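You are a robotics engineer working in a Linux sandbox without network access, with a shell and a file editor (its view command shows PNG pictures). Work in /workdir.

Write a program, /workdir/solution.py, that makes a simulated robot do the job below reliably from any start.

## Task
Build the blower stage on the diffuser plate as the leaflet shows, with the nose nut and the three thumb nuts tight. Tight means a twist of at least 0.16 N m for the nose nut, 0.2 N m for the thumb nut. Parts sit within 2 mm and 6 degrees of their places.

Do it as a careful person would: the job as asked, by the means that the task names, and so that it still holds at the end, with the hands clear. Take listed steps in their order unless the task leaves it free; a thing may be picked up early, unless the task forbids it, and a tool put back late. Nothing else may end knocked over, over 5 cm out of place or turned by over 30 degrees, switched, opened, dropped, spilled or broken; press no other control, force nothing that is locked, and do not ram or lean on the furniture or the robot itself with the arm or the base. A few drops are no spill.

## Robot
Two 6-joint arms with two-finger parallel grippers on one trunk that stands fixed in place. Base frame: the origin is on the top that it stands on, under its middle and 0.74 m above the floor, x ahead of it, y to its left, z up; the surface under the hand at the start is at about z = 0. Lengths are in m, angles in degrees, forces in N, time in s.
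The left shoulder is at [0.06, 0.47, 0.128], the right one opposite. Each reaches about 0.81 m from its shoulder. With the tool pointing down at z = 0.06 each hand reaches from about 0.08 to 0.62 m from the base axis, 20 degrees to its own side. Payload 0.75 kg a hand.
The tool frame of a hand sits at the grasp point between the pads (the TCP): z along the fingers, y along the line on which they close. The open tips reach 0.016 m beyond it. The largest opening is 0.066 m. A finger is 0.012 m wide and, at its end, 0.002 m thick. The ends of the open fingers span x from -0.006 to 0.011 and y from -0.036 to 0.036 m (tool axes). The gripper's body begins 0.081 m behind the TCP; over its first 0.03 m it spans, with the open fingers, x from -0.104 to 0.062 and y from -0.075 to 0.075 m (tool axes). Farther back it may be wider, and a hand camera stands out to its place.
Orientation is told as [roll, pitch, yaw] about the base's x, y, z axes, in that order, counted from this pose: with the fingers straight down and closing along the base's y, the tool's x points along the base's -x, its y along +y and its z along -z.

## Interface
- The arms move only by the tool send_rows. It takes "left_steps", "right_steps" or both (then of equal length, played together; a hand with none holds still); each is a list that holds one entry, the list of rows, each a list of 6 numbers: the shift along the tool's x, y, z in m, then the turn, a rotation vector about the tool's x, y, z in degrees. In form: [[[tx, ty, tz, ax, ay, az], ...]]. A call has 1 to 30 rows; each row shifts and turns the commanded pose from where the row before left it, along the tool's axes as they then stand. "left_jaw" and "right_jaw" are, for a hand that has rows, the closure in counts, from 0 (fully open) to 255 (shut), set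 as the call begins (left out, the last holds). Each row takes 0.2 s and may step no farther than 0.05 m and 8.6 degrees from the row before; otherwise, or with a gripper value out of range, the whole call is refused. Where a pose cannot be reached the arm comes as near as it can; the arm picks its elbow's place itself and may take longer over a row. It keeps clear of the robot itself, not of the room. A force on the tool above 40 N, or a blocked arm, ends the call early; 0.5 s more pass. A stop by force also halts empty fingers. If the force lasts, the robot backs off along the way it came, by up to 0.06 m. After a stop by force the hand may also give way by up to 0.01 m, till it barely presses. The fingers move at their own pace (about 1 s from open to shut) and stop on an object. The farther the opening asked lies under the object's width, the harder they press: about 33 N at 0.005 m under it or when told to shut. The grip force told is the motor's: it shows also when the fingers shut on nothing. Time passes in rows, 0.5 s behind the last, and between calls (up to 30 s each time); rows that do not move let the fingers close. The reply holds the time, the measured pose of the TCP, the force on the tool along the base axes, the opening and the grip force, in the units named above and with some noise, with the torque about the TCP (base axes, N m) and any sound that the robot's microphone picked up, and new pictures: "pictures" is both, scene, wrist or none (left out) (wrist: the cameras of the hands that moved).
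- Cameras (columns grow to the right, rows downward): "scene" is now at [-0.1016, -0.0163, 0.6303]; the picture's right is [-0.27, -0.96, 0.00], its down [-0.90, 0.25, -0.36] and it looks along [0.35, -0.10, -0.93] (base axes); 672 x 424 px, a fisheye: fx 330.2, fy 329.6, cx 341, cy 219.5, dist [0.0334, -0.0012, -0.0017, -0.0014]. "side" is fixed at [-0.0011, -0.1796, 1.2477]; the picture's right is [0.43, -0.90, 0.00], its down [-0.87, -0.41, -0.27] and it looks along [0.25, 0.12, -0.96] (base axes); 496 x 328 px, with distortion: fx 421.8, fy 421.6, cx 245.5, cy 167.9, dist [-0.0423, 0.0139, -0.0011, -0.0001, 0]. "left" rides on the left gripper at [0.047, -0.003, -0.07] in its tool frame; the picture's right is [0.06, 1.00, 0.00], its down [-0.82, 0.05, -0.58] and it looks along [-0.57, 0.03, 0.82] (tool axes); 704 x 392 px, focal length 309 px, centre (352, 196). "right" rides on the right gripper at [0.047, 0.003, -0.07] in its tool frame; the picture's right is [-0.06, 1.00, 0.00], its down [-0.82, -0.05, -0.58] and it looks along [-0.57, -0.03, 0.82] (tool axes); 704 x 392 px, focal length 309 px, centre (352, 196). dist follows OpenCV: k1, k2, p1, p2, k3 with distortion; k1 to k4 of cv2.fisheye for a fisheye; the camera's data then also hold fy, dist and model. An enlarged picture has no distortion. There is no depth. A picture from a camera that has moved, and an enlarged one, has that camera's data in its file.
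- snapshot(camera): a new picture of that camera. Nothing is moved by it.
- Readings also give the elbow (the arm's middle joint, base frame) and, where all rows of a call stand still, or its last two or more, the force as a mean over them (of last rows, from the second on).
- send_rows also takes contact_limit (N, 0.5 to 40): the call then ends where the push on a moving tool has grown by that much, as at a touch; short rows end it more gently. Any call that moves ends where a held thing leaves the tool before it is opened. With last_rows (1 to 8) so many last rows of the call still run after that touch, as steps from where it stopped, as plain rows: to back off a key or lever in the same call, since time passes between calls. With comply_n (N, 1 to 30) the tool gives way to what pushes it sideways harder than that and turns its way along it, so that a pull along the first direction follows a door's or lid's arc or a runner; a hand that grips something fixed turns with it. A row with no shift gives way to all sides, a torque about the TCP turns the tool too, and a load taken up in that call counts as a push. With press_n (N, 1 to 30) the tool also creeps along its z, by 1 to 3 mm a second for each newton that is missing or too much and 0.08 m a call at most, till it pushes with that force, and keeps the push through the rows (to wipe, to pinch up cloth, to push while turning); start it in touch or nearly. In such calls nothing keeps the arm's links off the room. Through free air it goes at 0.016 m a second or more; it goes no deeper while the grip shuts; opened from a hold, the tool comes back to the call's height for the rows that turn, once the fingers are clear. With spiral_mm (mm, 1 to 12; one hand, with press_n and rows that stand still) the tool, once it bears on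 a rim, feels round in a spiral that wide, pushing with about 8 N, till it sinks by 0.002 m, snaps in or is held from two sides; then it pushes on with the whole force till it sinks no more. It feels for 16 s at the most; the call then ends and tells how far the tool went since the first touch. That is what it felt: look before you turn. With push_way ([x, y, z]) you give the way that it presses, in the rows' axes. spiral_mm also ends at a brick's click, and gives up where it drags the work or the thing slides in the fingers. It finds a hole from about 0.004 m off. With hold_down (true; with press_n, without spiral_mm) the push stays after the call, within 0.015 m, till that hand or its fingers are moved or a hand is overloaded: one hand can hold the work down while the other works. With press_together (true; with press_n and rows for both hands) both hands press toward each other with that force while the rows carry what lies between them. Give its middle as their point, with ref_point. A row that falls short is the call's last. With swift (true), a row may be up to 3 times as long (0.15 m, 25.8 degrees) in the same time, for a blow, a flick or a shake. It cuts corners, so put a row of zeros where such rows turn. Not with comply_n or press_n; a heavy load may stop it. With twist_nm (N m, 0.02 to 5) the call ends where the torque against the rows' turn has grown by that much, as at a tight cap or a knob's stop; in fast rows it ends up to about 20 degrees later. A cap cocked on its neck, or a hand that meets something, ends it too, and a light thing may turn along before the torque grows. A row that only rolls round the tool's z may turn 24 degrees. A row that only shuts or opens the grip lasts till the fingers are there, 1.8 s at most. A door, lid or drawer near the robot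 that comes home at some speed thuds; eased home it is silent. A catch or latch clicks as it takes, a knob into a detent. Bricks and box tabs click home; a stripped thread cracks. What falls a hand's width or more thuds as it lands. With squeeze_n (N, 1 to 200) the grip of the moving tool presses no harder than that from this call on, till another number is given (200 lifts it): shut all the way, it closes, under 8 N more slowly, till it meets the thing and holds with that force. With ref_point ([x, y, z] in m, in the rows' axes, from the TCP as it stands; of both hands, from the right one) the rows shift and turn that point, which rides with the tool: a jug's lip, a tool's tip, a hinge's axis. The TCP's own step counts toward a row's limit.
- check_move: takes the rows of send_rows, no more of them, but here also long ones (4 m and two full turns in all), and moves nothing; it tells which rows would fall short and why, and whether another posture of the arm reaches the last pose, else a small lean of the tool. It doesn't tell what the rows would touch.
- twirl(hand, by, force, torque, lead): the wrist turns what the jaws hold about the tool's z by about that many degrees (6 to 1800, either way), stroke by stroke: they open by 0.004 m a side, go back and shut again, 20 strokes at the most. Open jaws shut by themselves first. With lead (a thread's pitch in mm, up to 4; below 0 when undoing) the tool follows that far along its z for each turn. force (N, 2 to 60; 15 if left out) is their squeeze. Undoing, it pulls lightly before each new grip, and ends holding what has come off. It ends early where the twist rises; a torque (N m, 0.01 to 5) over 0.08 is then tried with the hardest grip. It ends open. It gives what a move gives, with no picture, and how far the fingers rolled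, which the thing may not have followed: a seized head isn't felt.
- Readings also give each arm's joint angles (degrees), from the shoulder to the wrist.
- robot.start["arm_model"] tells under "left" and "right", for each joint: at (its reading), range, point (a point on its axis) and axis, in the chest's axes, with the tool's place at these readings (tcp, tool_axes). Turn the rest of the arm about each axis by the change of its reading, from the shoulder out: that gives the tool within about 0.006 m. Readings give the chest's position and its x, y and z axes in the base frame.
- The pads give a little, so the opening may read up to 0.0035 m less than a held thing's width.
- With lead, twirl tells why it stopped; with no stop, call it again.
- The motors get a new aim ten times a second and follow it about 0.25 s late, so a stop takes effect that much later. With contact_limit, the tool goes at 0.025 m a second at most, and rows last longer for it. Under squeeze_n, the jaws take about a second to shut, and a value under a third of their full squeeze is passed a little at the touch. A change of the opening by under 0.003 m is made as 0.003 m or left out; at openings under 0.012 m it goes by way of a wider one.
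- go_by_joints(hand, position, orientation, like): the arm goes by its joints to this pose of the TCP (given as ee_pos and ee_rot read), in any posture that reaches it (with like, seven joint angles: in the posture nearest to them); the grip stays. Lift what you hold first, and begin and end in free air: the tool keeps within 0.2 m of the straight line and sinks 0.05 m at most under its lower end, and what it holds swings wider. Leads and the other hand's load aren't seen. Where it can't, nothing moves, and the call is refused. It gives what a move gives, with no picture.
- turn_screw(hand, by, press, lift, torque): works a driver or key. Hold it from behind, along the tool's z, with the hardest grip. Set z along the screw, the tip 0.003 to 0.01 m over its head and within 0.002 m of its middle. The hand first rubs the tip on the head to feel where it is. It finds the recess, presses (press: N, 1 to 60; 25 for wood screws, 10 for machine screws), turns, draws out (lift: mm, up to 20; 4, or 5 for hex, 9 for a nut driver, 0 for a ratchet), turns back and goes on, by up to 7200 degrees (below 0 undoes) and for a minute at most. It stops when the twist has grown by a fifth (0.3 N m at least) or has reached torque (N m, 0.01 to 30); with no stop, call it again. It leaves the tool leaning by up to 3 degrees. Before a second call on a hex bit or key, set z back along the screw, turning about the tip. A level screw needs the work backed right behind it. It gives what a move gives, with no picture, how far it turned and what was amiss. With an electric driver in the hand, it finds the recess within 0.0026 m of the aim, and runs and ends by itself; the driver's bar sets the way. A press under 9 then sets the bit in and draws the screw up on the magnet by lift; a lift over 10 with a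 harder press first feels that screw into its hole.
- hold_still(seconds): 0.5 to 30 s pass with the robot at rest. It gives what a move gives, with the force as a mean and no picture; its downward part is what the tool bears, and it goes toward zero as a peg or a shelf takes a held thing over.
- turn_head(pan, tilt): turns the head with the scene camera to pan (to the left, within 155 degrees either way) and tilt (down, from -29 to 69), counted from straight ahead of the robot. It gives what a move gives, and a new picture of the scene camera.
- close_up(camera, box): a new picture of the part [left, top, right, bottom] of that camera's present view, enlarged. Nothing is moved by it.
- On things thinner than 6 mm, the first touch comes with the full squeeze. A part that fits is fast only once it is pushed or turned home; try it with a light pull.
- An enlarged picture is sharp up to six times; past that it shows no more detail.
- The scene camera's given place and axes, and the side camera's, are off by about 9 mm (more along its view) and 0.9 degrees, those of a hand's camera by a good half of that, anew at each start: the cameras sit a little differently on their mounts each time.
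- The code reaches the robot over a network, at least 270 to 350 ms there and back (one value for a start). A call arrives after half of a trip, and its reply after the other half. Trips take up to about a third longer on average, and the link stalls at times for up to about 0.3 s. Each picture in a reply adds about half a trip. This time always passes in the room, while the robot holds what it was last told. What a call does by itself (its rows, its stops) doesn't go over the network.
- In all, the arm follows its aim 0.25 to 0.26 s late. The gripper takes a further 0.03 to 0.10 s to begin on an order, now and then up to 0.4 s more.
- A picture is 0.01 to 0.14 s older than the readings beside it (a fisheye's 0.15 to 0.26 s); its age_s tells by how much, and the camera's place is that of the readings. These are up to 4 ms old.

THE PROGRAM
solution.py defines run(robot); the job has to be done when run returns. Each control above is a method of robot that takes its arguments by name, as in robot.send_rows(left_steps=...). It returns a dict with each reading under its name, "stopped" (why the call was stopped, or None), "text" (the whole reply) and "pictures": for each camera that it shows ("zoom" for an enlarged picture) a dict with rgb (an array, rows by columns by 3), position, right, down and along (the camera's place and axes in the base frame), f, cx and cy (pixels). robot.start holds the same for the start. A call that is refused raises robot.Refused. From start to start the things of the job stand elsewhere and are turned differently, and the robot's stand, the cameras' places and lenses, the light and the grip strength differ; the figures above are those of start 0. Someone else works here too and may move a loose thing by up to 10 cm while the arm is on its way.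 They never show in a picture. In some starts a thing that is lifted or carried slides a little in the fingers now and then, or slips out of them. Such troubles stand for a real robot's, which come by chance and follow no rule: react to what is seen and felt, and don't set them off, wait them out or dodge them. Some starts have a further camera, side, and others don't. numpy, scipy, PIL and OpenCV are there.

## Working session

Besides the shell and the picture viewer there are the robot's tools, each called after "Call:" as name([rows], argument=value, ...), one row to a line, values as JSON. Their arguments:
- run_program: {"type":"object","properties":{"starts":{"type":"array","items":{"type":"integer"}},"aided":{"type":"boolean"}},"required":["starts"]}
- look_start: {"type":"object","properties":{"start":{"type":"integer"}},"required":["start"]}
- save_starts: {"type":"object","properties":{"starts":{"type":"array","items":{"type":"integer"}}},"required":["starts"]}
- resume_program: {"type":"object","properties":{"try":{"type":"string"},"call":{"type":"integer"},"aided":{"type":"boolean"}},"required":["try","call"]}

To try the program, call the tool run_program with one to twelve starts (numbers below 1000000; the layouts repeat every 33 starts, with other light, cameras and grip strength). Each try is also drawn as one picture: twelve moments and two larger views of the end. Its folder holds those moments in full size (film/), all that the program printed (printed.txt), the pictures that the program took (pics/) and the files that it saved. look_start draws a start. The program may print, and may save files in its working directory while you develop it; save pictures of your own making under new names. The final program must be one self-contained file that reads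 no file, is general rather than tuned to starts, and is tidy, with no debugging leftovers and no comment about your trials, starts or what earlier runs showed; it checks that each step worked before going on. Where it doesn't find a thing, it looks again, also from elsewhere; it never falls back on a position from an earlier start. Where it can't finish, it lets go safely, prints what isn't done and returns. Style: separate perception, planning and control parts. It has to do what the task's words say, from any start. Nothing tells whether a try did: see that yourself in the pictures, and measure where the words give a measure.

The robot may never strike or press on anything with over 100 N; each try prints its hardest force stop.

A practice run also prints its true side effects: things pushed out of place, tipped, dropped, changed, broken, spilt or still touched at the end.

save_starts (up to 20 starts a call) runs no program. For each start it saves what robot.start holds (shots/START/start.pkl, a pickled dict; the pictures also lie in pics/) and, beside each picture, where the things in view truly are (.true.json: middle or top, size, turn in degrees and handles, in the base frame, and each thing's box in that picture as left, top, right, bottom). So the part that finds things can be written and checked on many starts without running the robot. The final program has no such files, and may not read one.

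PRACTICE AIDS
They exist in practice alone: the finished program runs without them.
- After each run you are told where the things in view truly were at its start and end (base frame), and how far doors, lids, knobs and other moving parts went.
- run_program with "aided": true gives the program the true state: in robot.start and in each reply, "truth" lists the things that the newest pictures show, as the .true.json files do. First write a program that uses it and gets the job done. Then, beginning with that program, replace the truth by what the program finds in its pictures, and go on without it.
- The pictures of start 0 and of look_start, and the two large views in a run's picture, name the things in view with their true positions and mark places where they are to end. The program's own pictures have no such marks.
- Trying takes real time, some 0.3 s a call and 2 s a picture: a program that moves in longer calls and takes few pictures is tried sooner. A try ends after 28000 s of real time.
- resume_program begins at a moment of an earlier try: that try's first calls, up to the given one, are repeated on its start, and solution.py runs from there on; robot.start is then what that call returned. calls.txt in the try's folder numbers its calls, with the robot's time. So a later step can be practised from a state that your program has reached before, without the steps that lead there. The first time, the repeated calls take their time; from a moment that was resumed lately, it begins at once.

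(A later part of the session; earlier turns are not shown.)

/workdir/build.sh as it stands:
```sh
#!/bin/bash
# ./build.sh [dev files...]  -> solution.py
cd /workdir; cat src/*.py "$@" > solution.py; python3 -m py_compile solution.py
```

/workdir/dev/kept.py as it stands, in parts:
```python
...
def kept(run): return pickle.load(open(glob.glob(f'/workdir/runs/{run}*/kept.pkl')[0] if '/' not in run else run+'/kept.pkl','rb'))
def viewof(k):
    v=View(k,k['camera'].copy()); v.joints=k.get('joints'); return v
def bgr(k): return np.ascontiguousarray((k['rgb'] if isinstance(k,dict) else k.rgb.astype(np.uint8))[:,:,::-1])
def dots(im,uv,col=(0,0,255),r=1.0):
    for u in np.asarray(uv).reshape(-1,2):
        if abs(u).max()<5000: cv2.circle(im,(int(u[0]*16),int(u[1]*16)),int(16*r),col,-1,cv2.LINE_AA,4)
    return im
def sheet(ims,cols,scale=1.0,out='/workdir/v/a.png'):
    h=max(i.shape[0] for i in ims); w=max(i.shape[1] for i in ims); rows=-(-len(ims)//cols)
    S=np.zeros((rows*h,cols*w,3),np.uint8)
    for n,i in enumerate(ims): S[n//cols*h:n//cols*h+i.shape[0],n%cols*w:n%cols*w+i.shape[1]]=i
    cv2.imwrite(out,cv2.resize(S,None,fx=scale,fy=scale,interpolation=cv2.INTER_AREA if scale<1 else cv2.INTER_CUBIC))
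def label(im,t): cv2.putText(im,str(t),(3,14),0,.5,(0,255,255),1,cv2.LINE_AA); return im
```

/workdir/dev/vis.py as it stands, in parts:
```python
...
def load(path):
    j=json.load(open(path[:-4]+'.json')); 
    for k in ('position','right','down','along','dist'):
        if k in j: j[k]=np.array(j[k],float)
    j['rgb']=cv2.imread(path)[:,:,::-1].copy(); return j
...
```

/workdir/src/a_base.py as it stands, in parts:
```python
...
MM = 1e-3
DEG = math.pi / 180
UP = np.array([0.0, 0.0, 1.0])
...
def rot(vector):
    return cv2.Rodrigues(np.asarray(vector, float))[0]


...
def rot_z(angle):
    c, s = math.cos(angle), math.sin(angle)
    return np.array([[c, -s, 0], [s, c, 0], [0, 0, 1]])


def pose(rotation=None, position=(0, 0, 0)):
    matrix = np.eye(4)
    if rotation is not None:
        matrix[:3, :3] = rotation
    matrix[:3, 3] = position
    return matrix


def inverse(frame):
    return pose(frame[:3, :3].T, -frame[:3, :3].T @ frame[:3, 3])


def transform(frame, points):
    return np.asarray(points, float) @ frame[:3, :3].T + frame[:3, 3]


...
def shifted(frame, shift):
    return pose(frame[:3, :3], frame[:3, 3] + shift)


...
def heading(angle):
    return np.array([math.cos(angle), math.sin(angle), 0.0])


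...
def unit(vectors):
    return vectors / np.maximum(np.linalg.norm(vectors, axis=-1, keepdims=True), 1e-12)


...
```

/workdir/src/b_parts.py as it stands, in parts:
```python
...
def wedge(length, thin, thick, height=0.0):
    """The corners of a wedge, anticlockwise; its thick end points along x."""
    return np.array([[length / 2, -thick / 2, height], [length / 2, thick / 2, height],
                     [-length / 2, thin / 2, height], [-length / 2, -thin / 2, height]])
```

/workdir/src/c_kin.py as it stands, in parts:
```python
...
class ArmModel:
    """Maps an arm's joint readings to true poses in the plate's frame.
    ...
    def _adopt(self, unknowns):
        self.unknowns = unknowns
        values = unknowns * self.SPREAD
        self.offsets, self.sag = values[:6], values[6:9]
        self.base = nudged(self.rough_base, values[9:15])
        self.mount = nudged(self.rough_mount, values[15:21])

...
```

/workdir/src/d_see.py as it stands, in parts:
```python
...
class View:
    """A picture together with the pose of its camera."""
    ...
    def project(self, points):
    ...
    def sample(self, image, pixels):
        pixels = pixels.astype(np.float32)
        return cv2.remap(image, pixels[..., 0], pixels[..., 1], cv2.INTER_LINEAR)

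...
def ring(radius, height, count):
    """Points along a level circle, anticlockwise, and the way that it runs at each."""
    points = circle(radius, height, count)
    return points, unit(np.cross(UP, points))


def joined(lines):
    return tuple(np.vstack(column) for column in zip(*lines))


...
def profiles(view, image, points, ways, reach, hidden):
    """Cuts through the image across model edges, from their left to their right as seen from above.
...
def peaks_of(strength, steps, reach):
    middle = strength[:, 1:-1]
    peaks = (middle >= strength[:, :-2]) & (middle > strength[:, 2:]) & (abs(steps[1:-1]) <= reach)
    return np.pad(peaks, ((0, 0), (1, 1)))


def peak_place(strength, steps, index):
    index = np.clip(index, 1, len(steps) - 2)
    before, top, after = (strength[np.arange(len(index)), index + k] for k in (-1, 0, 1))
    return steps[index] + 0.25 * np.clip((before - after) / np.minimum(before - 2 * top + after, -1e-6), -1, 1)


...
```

View /workdir/v/a.png

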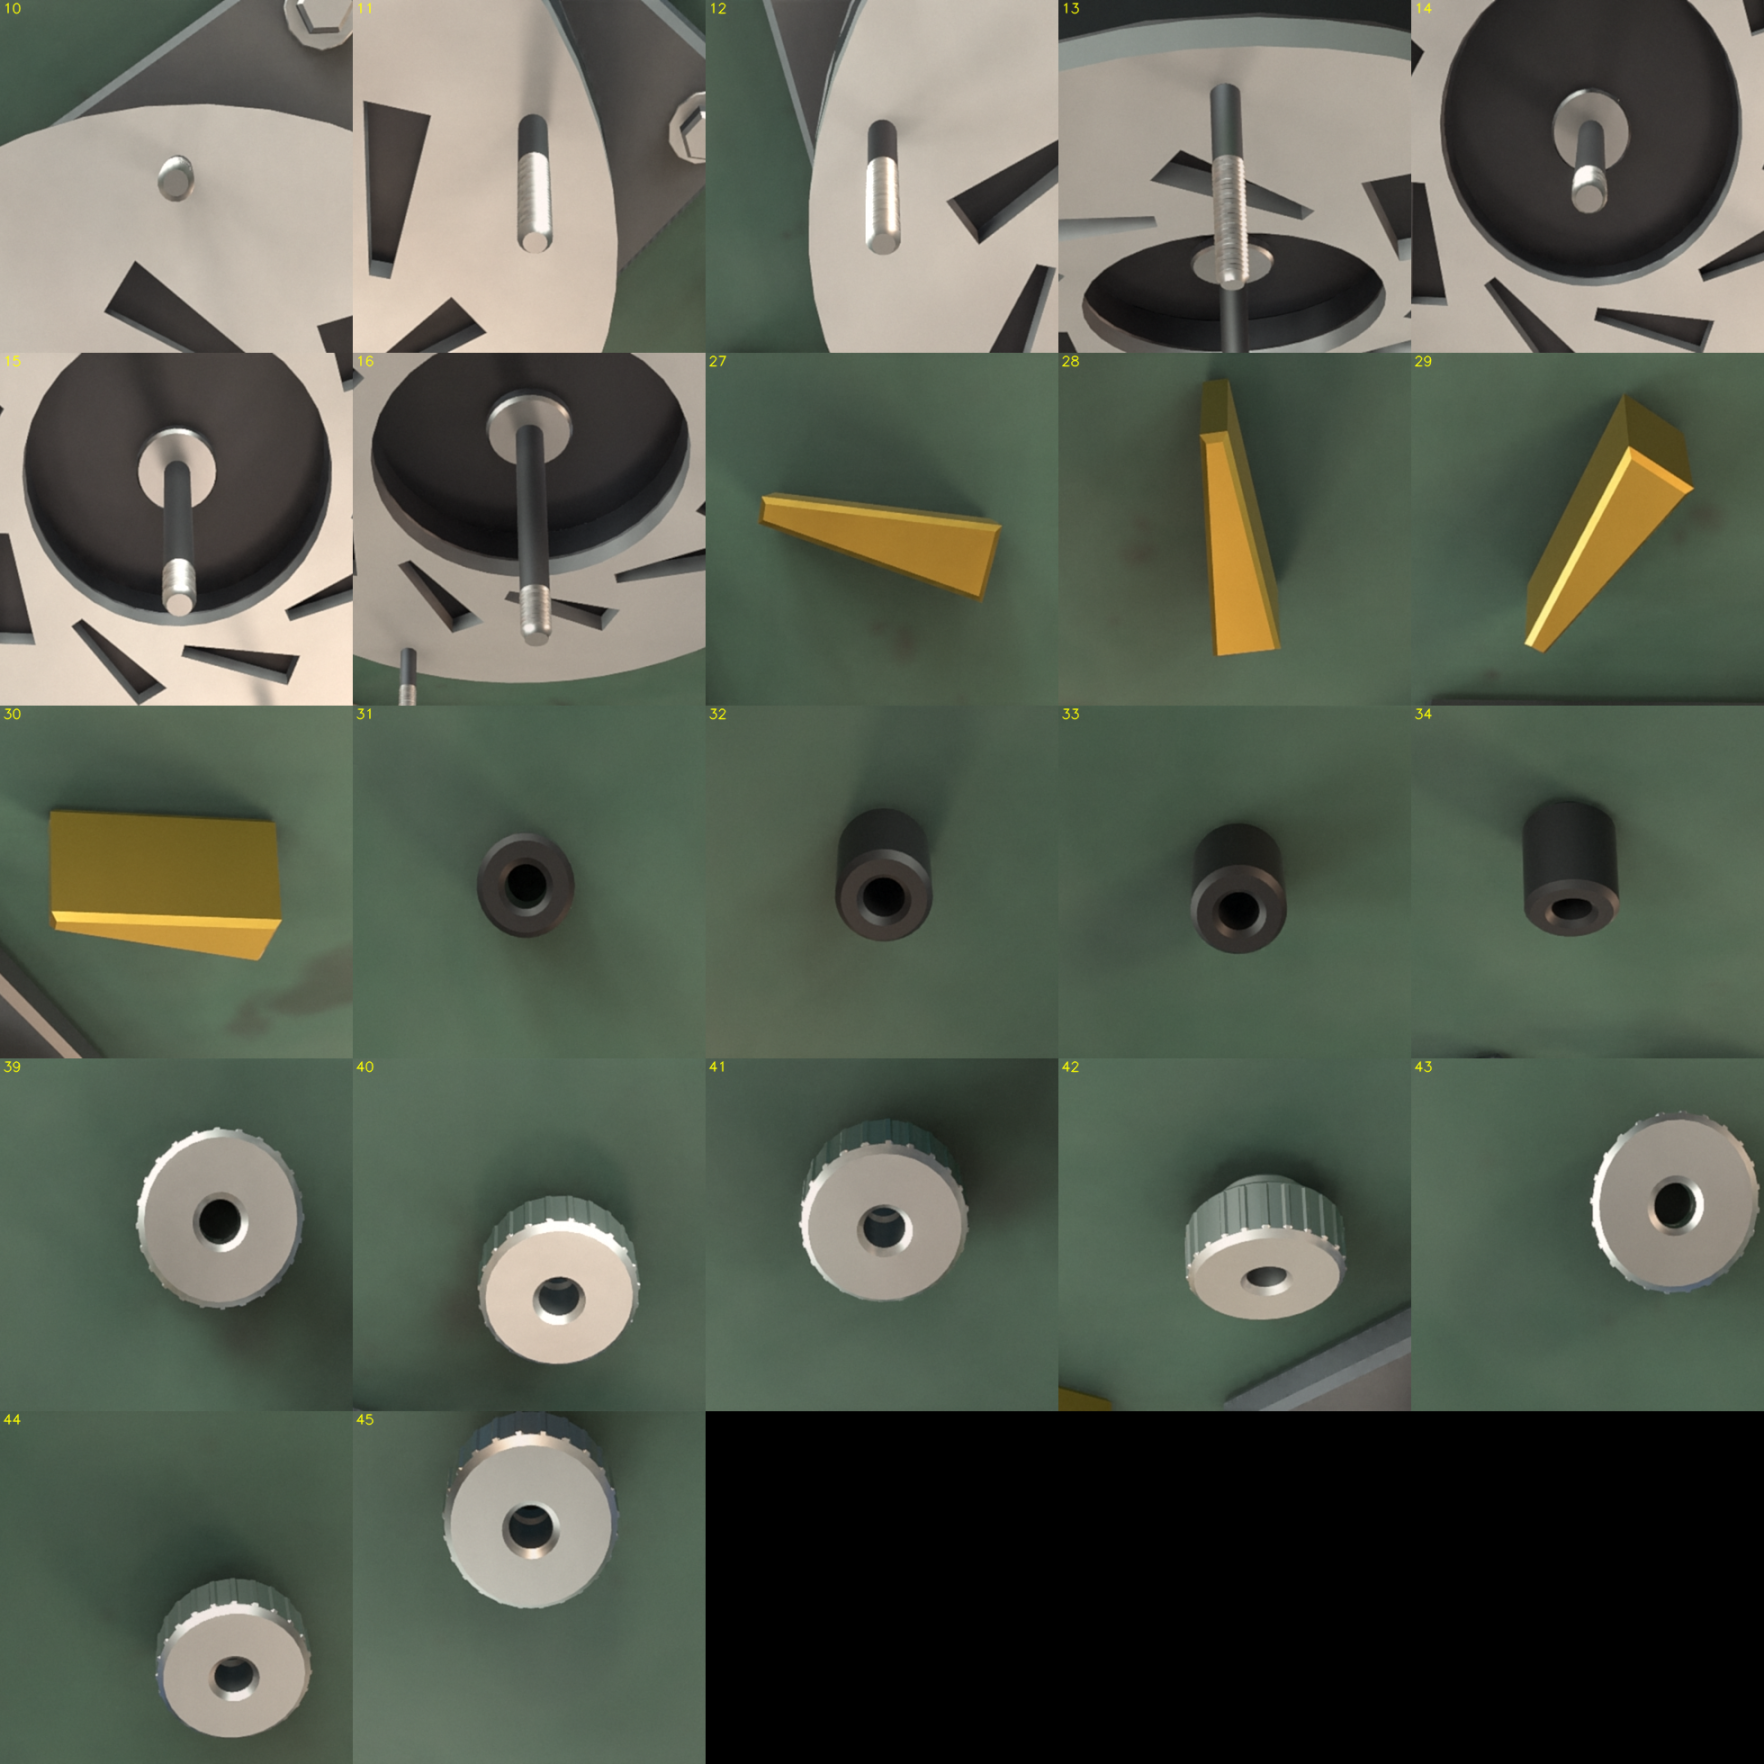

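View /workdir/v/b.png

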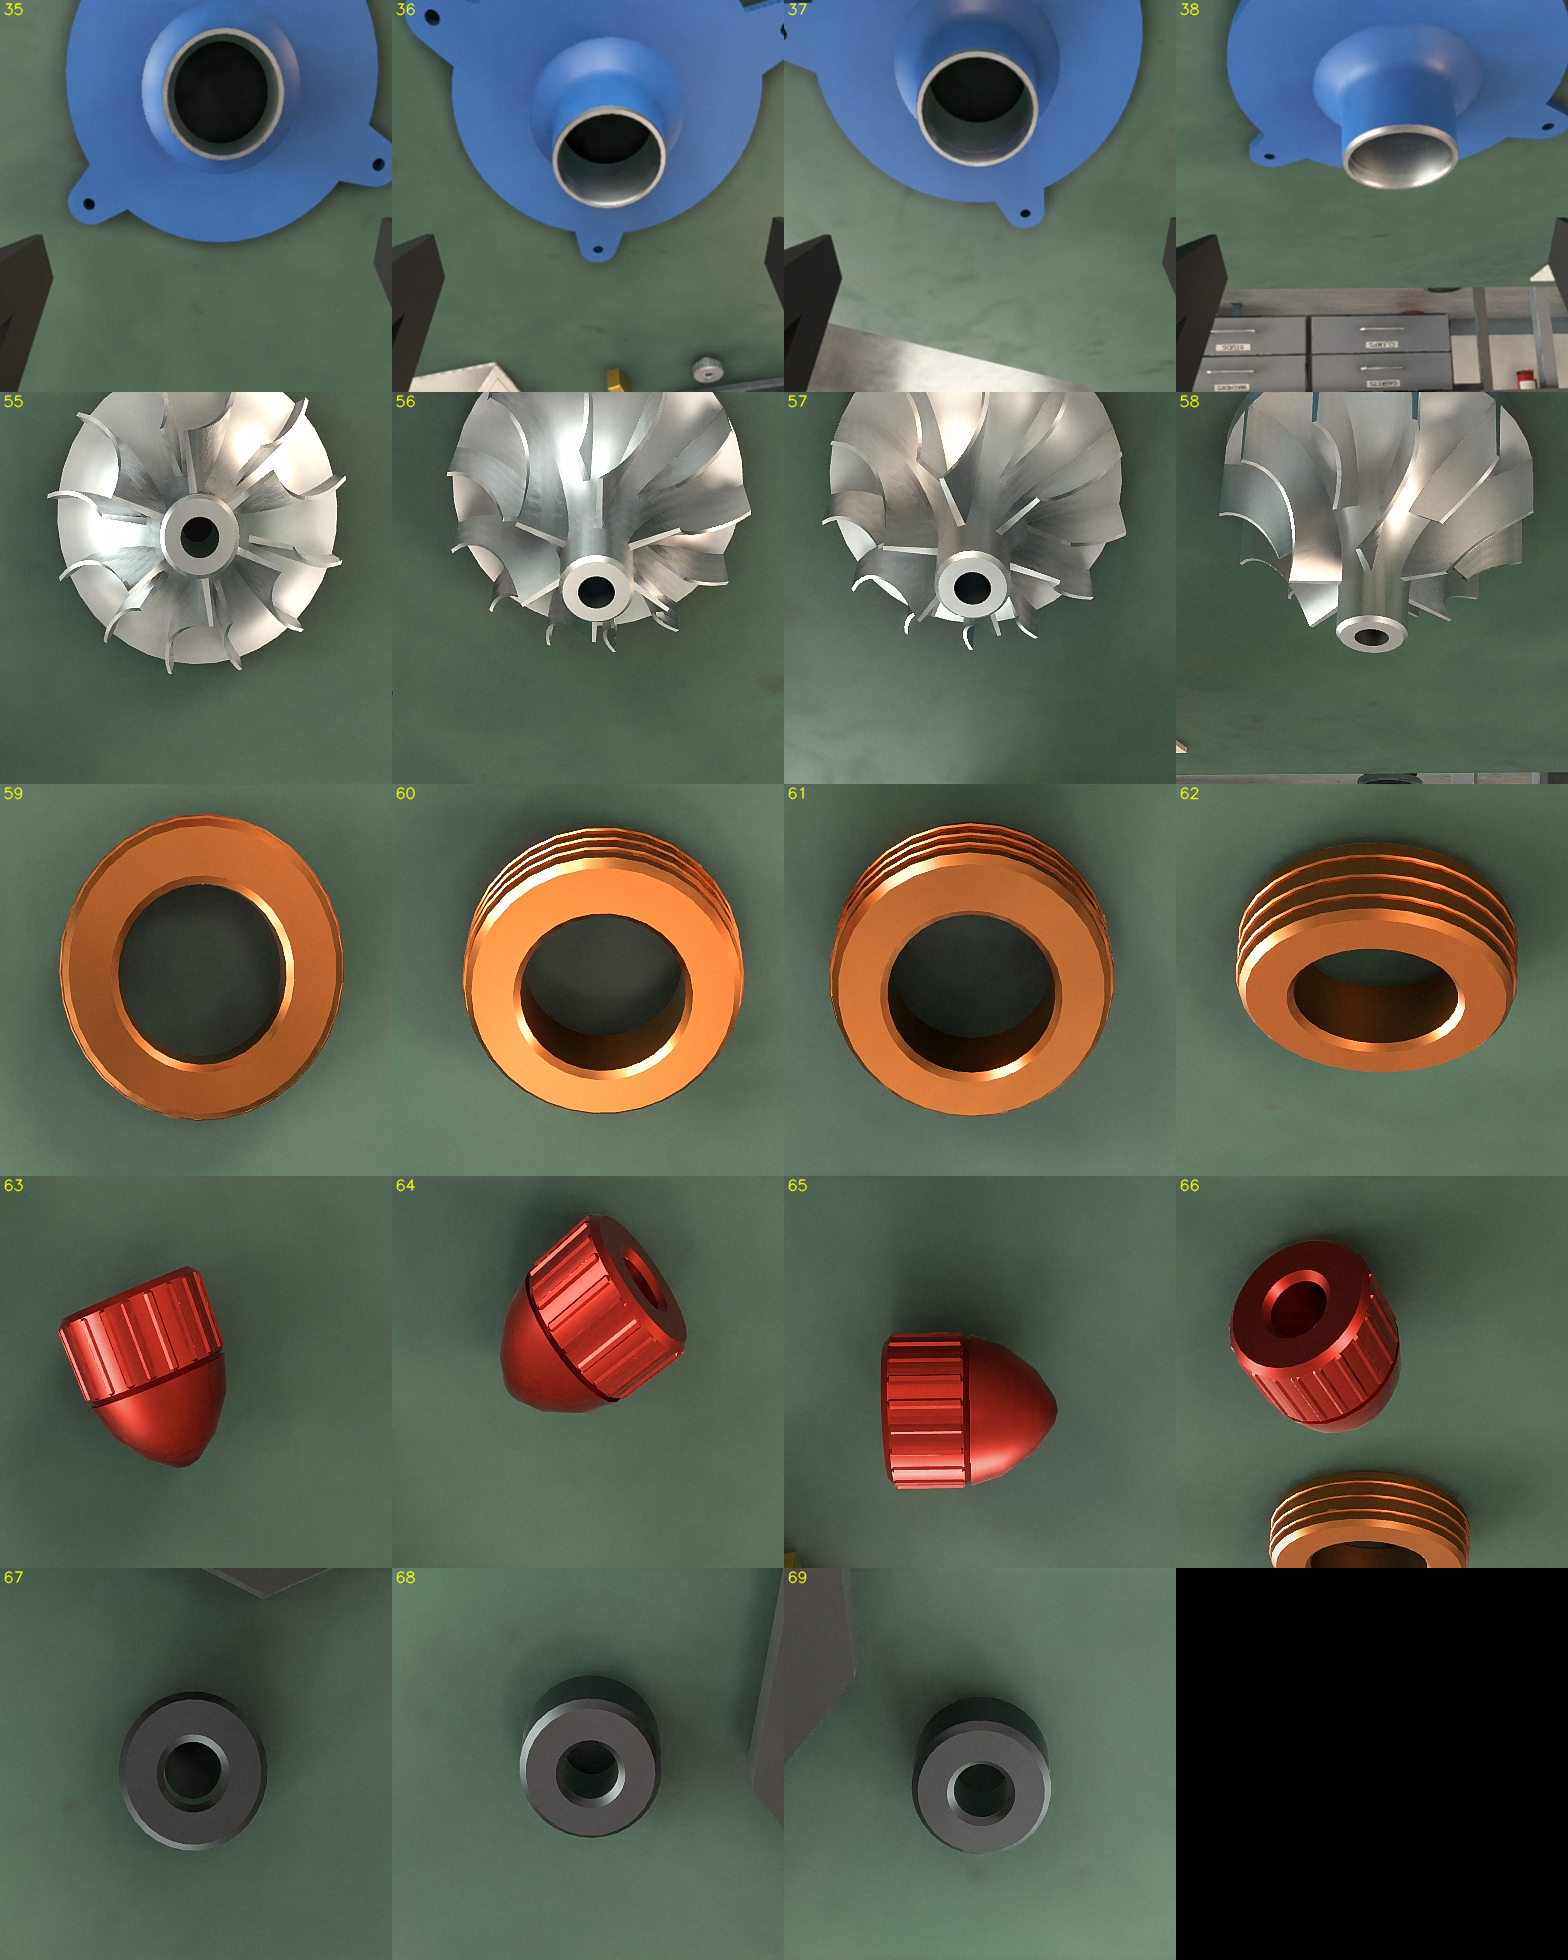

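```bash
cd /workdir && python3 - <<'EOF'
exec(open('/workdir/dev/kept.py').read())
import json
K=kept('009')
sheet([label(bgr(K[i]),i) for i in (17,18,21,22,25,26)],2,1)
seen={}
for f in glob.glob('/workdir/shots/*/pics/*.true.json'):
    for t in json.load(open(f))['things']:
        if 'nut' in t['name'] or t.get('tilt',0)>3: seen[(int(f.split('/')[3]),t['name'],tuple(t['centre']))]={k:v for k,v in t.items() if k not in('name','centre','box')}
for k in sorted(seen)[:14]: print(k,seen[k])
print(len(seen),set((k[1],v.get('tilt'),k[2][2]) for k,v in seen.items()))
print(json.load(open('/workdir/shots/0/pics/000_scene.true.json'))['things'][0])
EOF
```

```text
(2, 'nose nut', (0.397, 0.355, 0.011)) {'size': [0.022, 0.022, 0.026], 'yaw': 165.0, 'tilt': 90, 'foot_top_z': [0.0, 0.022]}
(7, 'nose nut', (0.486, 0.278, 0.011)) {'size': [0.022, 0.022, 0.026], 'yaw': 104.0, 'tilt': 90, 'foot_top_z': [0.0, 0.022]}
(8, 'nose nut', (0.459, -0.068, 0.011)) {'size': [0.022, 0.022, 0.026], 'yaw': 120.0, 'tilt': 90, 'foot_top_z': [0.0, 0.022]}
(18, 'nose nut', (0.315, 0.31, 0.011)) {'size': [0.022, 0.022, 0.026], 'yaw': 21.0, 'tilt': 90, 'foot_top_z': [0.0, 0.022]}
4 {('nose nut', 90, 0.011)}
{'name': 'diffuser vane', 'centre': [0.275, 0.259, 0.011], 'size': [0.038, 0.012, 0.021], 'yaw': 97.0, 'tilt': 0, 'foot_top_z': [0.0, 0.021], 'box': [167, 191, 186, 203]}
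```

View /workdir/v/a.png

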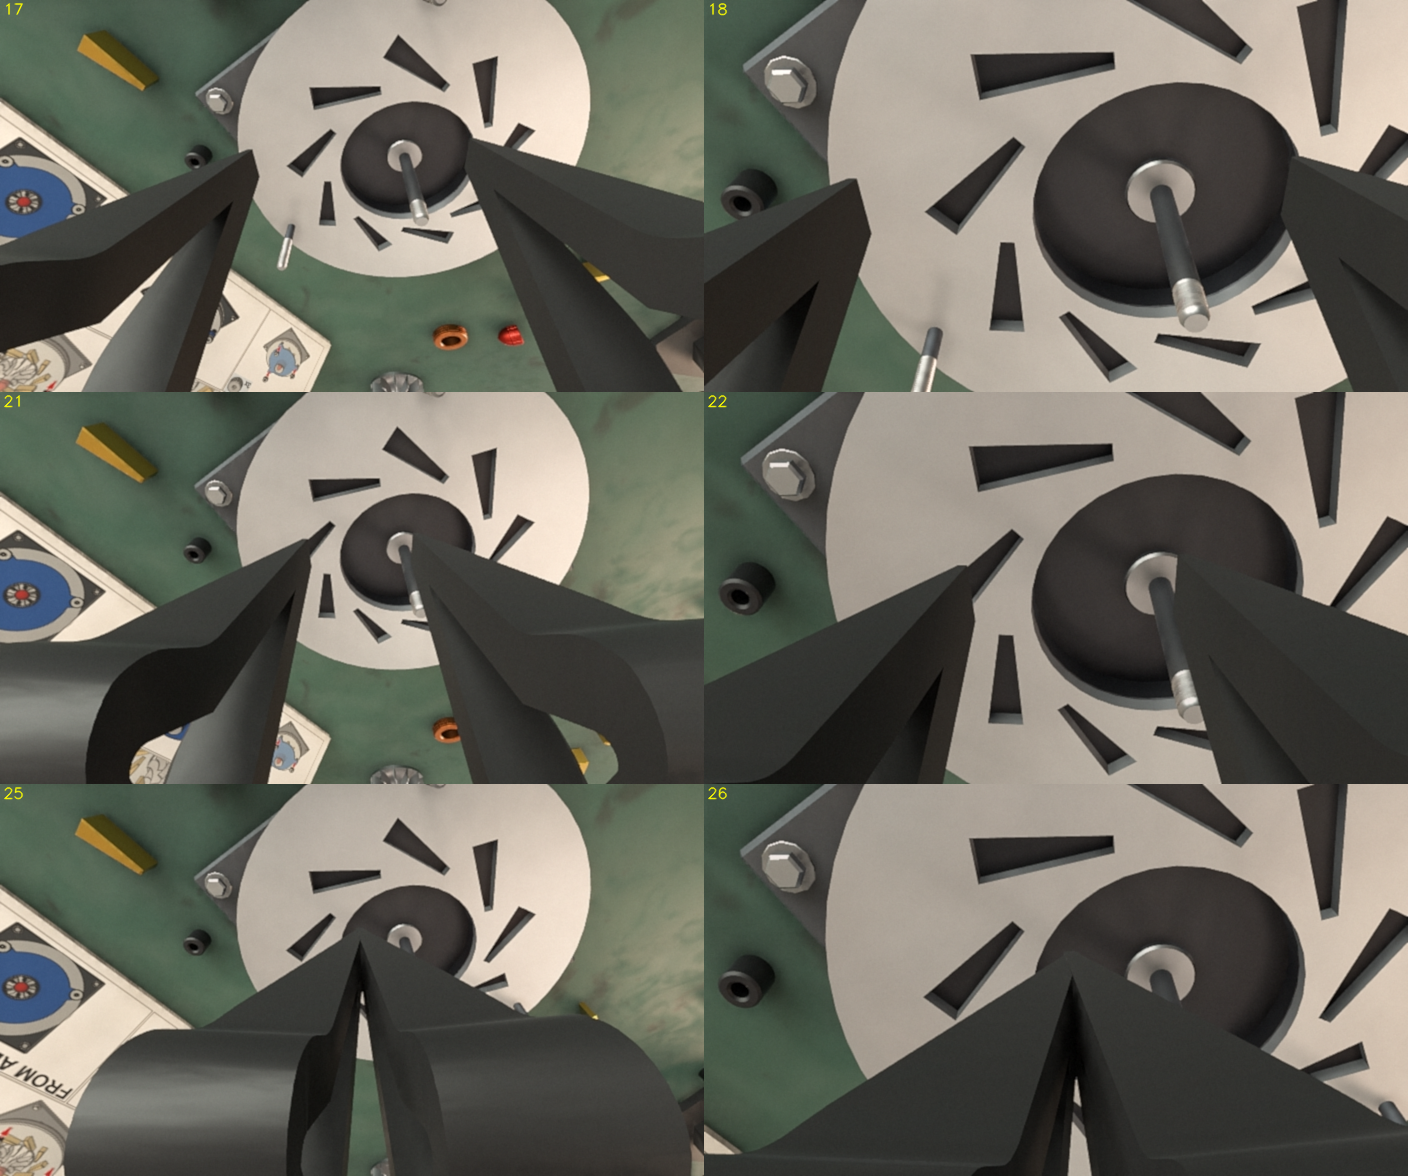

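```bash
cd /workdir && python3 - <<'EOF'
exec(open('/workdir/dev/kept.py').read())
K=kept('009'); m=K[9]; M=ArmModel('right',m['rough']); M._adopt(m['unknowns']); print(M.mount)
def ray(k,uv):
    d=M.mount[:3,:3]@np.array([(uv[0]-k['cx'])/k['f'],(uv[1]-k['cy'])/k['f'],1]); return M.mount[:3,3],d
def tri(obs):
    # obs: (kept idx, uv, sign): point = (x, sign*(o/2+t)+y0, z)
    def f(x):
        out=[]
        for i,uv,s in obs:
            k=K[i]; v=View(k,M.mount); out.append(v.project([x[0],s*(k['opening']/2+x[1])+x[3],x[2]])-uv)
        return np.r_[np.concatenate(out),x[3]*10]
    r=least_squares(f,[0,0,0,0]); return (r.x*1000).round(1),abs(r.fun).max().round(1)
print('tip near',tri([(18,(152,179),-1),(18,(592,156),1),(22,(262,173),-1),(22,(474,162),1)]))
print('tip far',tri([(18,(166,232),-1),(18,(577,213),1),(22,(270,229),-1),(26,(369,224),-1)]))
print('tip outer near',tri([(18,(143,180),-1),(22,(252,174),-1),(26,(358,169),-1),(26,(378,168),1)]))
print('knee outer near',tri([(21,(50,641-392),-1),(21,(652,622-392),1),(25,(195,1029-784),-1),(25,(525,1016-784),1)]))
print('knee inner near',tri([(17,(95,258),-1),(21,(200,646-392),-1),(21,(530,634-392),1),(25,(328,1034-784),-1),(25,(400,1032-784),1)]))
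print('window apex',tri([(17,(232,203),-1),(17,(495,192),1),(21,(294,592-392),-1),(21,(432,586-392),1)]))
print('window near',tri([(17,(100,322),-1),(17,(650,308),1),(21,(215,712-392),-1),(21,(523,704-392),1)]))
print('far inner edge bottom',tri([(17,(192,391),-1),(17,(557,391),1),(21,(270,391),-1),(21,(472,391),1),(25,(350,391),-1),(25,(384,391),1)]))
print('carriage',tri([(25,(65,1150-784),-1),(25,(690,1150-784),1)]),tri([(25,(150,1031-784),-1),(25,(575,1016-784),1)]))
EOF
```

```text
[[-0.06  -0.813 -0.579  0.05 ]
 [ 0.998 -0.045 -0.04   0.001]
 [ 0.007 -0.58   0.815 -0.069]
 [ 0.     0.     0.     1.   ]]
tip near (array([ 9.4, -0.2, 14.6,  0.8]), np.float64(0.8))
tip far (array([-1. , -0. , 15.8,  0.4]), np.float64(1.1))
tip outer near (array([ 8.7,  1.5, 15.7,  0.7]), np.float64(0.7))
knee outer near (array([ 24.8,  19.7, -42.6,  -0.8]), np.float64(9.3))
knee inner near (array([ 20.5,   5.2, -39.9,   1. ]), np.float64(8.8))
window apex (array([ 1.1,  2.8, -1.1,  0.6]), np.float64(0.6))
window near (array([ 11.2,   5.7, -43.8,   0.8]), np.float64(1.4))
far inner edge bottom (array([-17.4,   3.6, -41.8,   0.5]), np.float64(3.6))
carriage (array([ -7. ,  56. , -42. ,   0.1]), np.float64(7.3)) (array([ 20.2,  29.7, -37.8,   0. ]), np.float64(0.8))
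```

```bash
cd /workdir && cat > dev/shapes0.py <<'EOF'
exec(open('/workdir/dev/kept.py').read())
class Turned:
    def __init__(s, profile, marks=None):
        s.profile=np.array(profile,float)*MM; s.marks=range(len(profile)) if marks is None else marks
        s.solid=np.zeros((700,1100),np.uint8)
        cv2.fillPoly(s.solid,[np.round(s.profile/(0.1*MM)*16+[0,160]).astype(np.int32)],1,shift=4)
        s.solid=cv2.erode(s.solid,np.ones((3,3),np.uint8))
    def seen(s,P,eye):
        Q=P[:,None]+unit(eye-P)[:,None]*(np.geomspace(.4,80,30)*MM)[None,:,None]
        r=np.clip(np.hypot(Q[...,0],Q[...,1])/(.1*MM)+.5,0,1099).astype(int); z=np.clip(Q[...,2]/(.1*MM)+10.5,0,699).astype(int)
        return ~s.solid[z,r].any(1)
    def lines(s,eye):
        L=[ring(*s.profile[i],48) for i in s.marks]
        d=math.hypot(eye[0],eye[1]); az=math.atan2(eye[1],eye[0])
        for (r0,z0),(r1,z1) in zip(s.profile[:-1],s.profile[1:]):
            if z1-z0>2*MM:
                c=(r0+(r1-r0)/(z1-z0)*(eye[2]-z0))/d
                for sg in (-1,1):
                    h=heading(az+sg*math.acos(np.clip(c,-1,1))); a,b=h*r0+UP*z0,h*r1+UP*z1; t=np.linspace(.1,.9,8)[:,None]
                    L.append((a+(b-a)*t,np.tile(unit(b-a),(8,1))*(1 if abs(c)<1 else 0)))
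        return joined(L)
class Wedge:
    def __init__(s,L,t0,t1,H,c,cb):
        k=(t1-t0)/L; sec=math.hypot(1,k/2)
        def w(i,z): return wedge((L-2*i)*MM,(t0+k*i-2*i*sec)*MM,(t1-k*i-2*i*sec)*MM,z*MM)
        s.rings=[w(cb,0),w(0,cb),w(0,H-c),w(c,H)]
        from scipy.spatial import ConvexHull
        s.eq=ConvexHull(np.vstack(s.rings)).equations
    def seen(s,P,eye):
        Q=P+unit(eye-P)*.5*MM; return (Q@s.eq[:,:3].T+s.eq[:,3]).max(1)>0
    def lines(s,eye):
        L=[]
        for r in s.rings:
            for a,b,n in zip(r,np.roll(r,-1,0),(5,14,2,14)):
                t=np.linspace(.12,.88,n)[:,None]; L.append((a+(b-a)*t,np.tile(unit(b-a),(n,1))))
        for a,b in zip(s.rings[1],s.rings[2]):
            t=np.linspace(.1,.9,8)[:,None]; L.append((a+(b-a)*t,np.tile(UP,(8,1))))
        return joined(L)
def assoc(v,P,W,reach):
    img=np.sqrt(v.rgb)*16
    px,ac,st,sl,free=profiles(v,img,P,W,reach,None); S=np.linalg.norm(sl,axis=2)
    pk=peaks_of(S,st,reach)&(S>2.5); sc=np.where(pk,np.sqrt(S)*np.exp(-.5*(st/(.6*reach))**2),0); j=sc.argmax(1)
    return px+ac*peak_place(S,st,j)[:,None],ac,free&pk.any(1)
def multifit(views,make,par,T0,free,reaches=(12,8,6,4,3,3,2,2),yaw=False,zfree=True):
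    names=list(free); n=len(names); x=np.r_[[par[k] for k in names],np.zeros(6),np.zeros(2*len(views))]; x0=x.copy()
    def model(x):
        sh=make(**{**par,**dict(zip(names,x))}); T=shifted(T0@pose(rot(x[n+3:n+6]*DEG)),x[n:n+3]*MM); return sh,T
    for reach in reaches:
        sh,T=model(x); A=[]
        for i,v in enumerate(views):
            eye=transform(inverse(T),v.eye); P,W=sh.lines(eye); vis=sh.seen(P,eye)&(abs(W).sum(1)>0)
            v.centre=v.c0+x[n+6+2*i:n+8+2*i]
            e,ac,ok=assoc(v,transform(T,P),W@T[:3,:3].T,reach); A.append((e,ac,ok&vis,vis))
        def f(x):
            sh,T=model(x); out=[]
            for i,(v,(e,ac,ok,_)) in enumerate(zip(views,A)):
                v.centre=v.c0+x[n+6+2*i:n+8+2*i]
                P,W=sh.lines(transform(inverse(T),v.eye)); out.append(((v.project(transform(T,P[ok]))-e[ok])*ac[ok]).sum(1))
            return np.r_[np.concatenate(out),(x-x0)[:n]*.3,x[n+2]*(0.05 if zfree else 50),x[n+3:n+5]*(1 if yaw==2 else 8),x[n+5]*(.01 if yaw else 5),x[n+6:]*.3]
        r=least_squares(f,x,loss='cauchy',f_scale=max(.4,reach/4),diff_step=None,max_nfev=8); x=r.x
    sh,T=model(x); ims=[]
    print({k:round(float(a),2) for k,a in zip(names,x)},'pos',T[:3,3]*1000,'rot',x[n+3:n+6],'shift px',x[n+6:].round(1),'med',np.median(abs(r.fun)).round(2))
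    for v,(e,ac,ok,vis) in zip(views,A):
        P,W=sh.lines(transform(inverse(T),v.eye)); im=bgr(v); dots(im,v.project(transform(T,P[vis])),(0,0,255),.8); ims.append(im[:,156:548])
    return ims,T
def coarse(views,sh,T0,span=4,yaws=(0,)):
    best=None
    G=[]
    for v in views:
        img=cv2.GaussianBlur(np.sqrt(v.rgb)*16,(0,0),2.5); G.append((cv2.Sobel(img,-1,1,0)/8,cv2.Sobel(img,-1,0,1)/8))
    for yw in yaws:
      T1=T0@pose(rot_z(yw*DEG)); D=np.stack(np.meshgrid(*[np.arange(-span,span+.1,.4)]*2,np.arange(-1.5,1.6,.75)),-1).reshape(-1,3)*MM; sc=0
      for v,(gx,gy) in zip(views,G):
        eye=transform(inverse(T1),v.eye); P,W=sh.lines(eye); k=sh.seen(P,eye); P=transform(T1,P[k]); W=W[k]@T1[:3,:3].T
        t=unit(v.project(P+W*1e-4)-v.project(P)); uv=v.project(P[None]+D[:,None])
        sc=sc+np.sqrt(np.linalg.norm(v.sample(gx,uv)*-t[:,1:2]+v.sample(gy,uv)*t[:,0:1],axis=2)).mean(1)
      if best is None or sc.max()>best[0]: best=(sc.max(),shifted(T1,D[sc.argmax()]))
    return best[1]
K=kept('009')
def VS(ids):
    out=[viewof(K[i]) for i in ids]
    for v in out: v.c0=v.centre.copy()
    return out
EOF
cat > dev/m1.py <<'EOF'
exec(open('/workdir/dev/shapes0.py').read())
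ims=[]
def sleeve(ri,ro,H,c,ci): return Turned([(ri,ci),(ri+ci,0),(ro-c,0),(ro,c),(ro,H-c),(ro-c,H),(ri+ci,H),(ri,H-ci)])
def go(ids,make,par,free,z=0,span=4,yaws=(0,),**k):
    V=VS(ids); at=K[ids[0]]['at']; T0=coarse(V,make(**par),pose(None,[at[0],at[1],z]),span,yaws); a,T=multifit(V,make,par,T0,free,**k); ims.extend(a[1::2]); return T
go([31,32,33,34],sleeve,dict(ri=3.4,ro=8,H=16,c=1.1,ci=1.1),['ri','ro','c','ci'])
go([67,68,69],sleeve,dict(ri=4.4,ro=11,H=10,c=1.1,ci=1.1),['ri','ro','c','ci'])
go([59,60,61,62],sleeve,dict(ri=11.8,ro=20.5,H=12,c=1.2,ci=1.1),['ri','ro','c','ci'])
def thumb(ri,ro,H,c,ci,hb,rb): return Turned([(ri,0),(rb,0),(rb,hb),(ro,hb),(ro,H-c),(ro-c,H),(ri+ci,H),(ri,H-ci)])
go([39,40,41,42],thumb,dict(ri=3.3,ro=13,H=13,c=1.1,ci=1.1,hb=4,rb=8),['ri','ro','c','ci','hb','rb','H'],span=9,zfree=False)
go([27,28,29,30],Wedge,dict(L=38,t0=4,t1=12,H=21,c=1,cb=.5),['L','t0','t1','H','c','cb'],yaws=(149,-31),yaw=True)
go([70,71,72,73],Wedge,dict(L=38,t0=4,t1=12,H=21,c=1,cb=.5),['L','t0','t1','H','c','cb'],yaws=(-103,77),yaw=True)
go([74,75,76],Wedge,dict(L=38,t0=4,t1=12,H=21,c=1,cb=.5),['L','t0','t1','H','c','cb'],yaws=(-164,16),yaw=True)
sheet(ims,4)
EOF
python3 dev/m1.py
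```

```text
{'ri': 3.37, 'ro': 7.97, 'c': 1.02, 'ci': 1.08} pos [-151.497 -174.923   -0.218] rot [-0.076 -0.113  0.   ] shift px [ 1.4  3.1  0.6  0.9  4.2  2.5  5.6 -0.7] med 0.2
{'ri': 4.33, 'ro': 10.98, 'c': 1.01, 'ci': 1.03} pos [-208.953  342.198    0.402] rot [-0.029  0.005 -0.   ] shift px [ 1.9  1.2  1.9  2.2 -0.7  0.8] med 0.09
{'ri': 12.33, 'ro': 20.48, 'c': 1.0, 'ci': 1.03} pos [ 69.454 280.934  -0.609] rot [ 0.053  0.137 -0.   ] shift px [ 0.6  8.2 -1.9  6.   4.6  5.8  0.1  1.3] med 0.19
{'ri': 3.28, 'ro': 13.1, 'c': 1.07, 'ci': 1.09, 'hb': 3.93, 'rb': 7.8, 'H': 13.01} pos [  46.597 -148.284    1.5  ] rot [-0.022 -0.003 -0.   ] shift px [  2.9   0.5   3.3   2.4   0.1   3.7 -10.4   0.9] med 0.19
{'L': 38.05, 't0': 4.09, 't1': 12.11, 'H': 19.89, 'c': 0.92, 'cb': -0.0} pos [-146.434  -71.137    0.472] rot [ 0.052  0.052 -0.018] shift px [ -0.1   2.2   1.4   0.5   0.8   5.2 -14.9  -0.2] med 0.19
{'L': 37.15, 't0': 2.42, 't1': 10.33, 'H': 20.75, 'c': -0.0, 'cb': 0.72} pos [-55.94  444.075  -0.085] rot [-2.594  1.275  0.295] shift px [5.4 6.  1.2 4.6 8.  0.1 0.  0. ] med 0.11
{'L': 38.25, 't0': 4.11, 't1': 12.18, 'H': 19.99, 'c': 0.95, 'cb': 0.01} pos [-224.305  226.038   -0.642] rot [ 0.015  0.061 -0.341] shift px [ 1.   6.6  0.   7.  -0.7  3.7] med 0.12
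```

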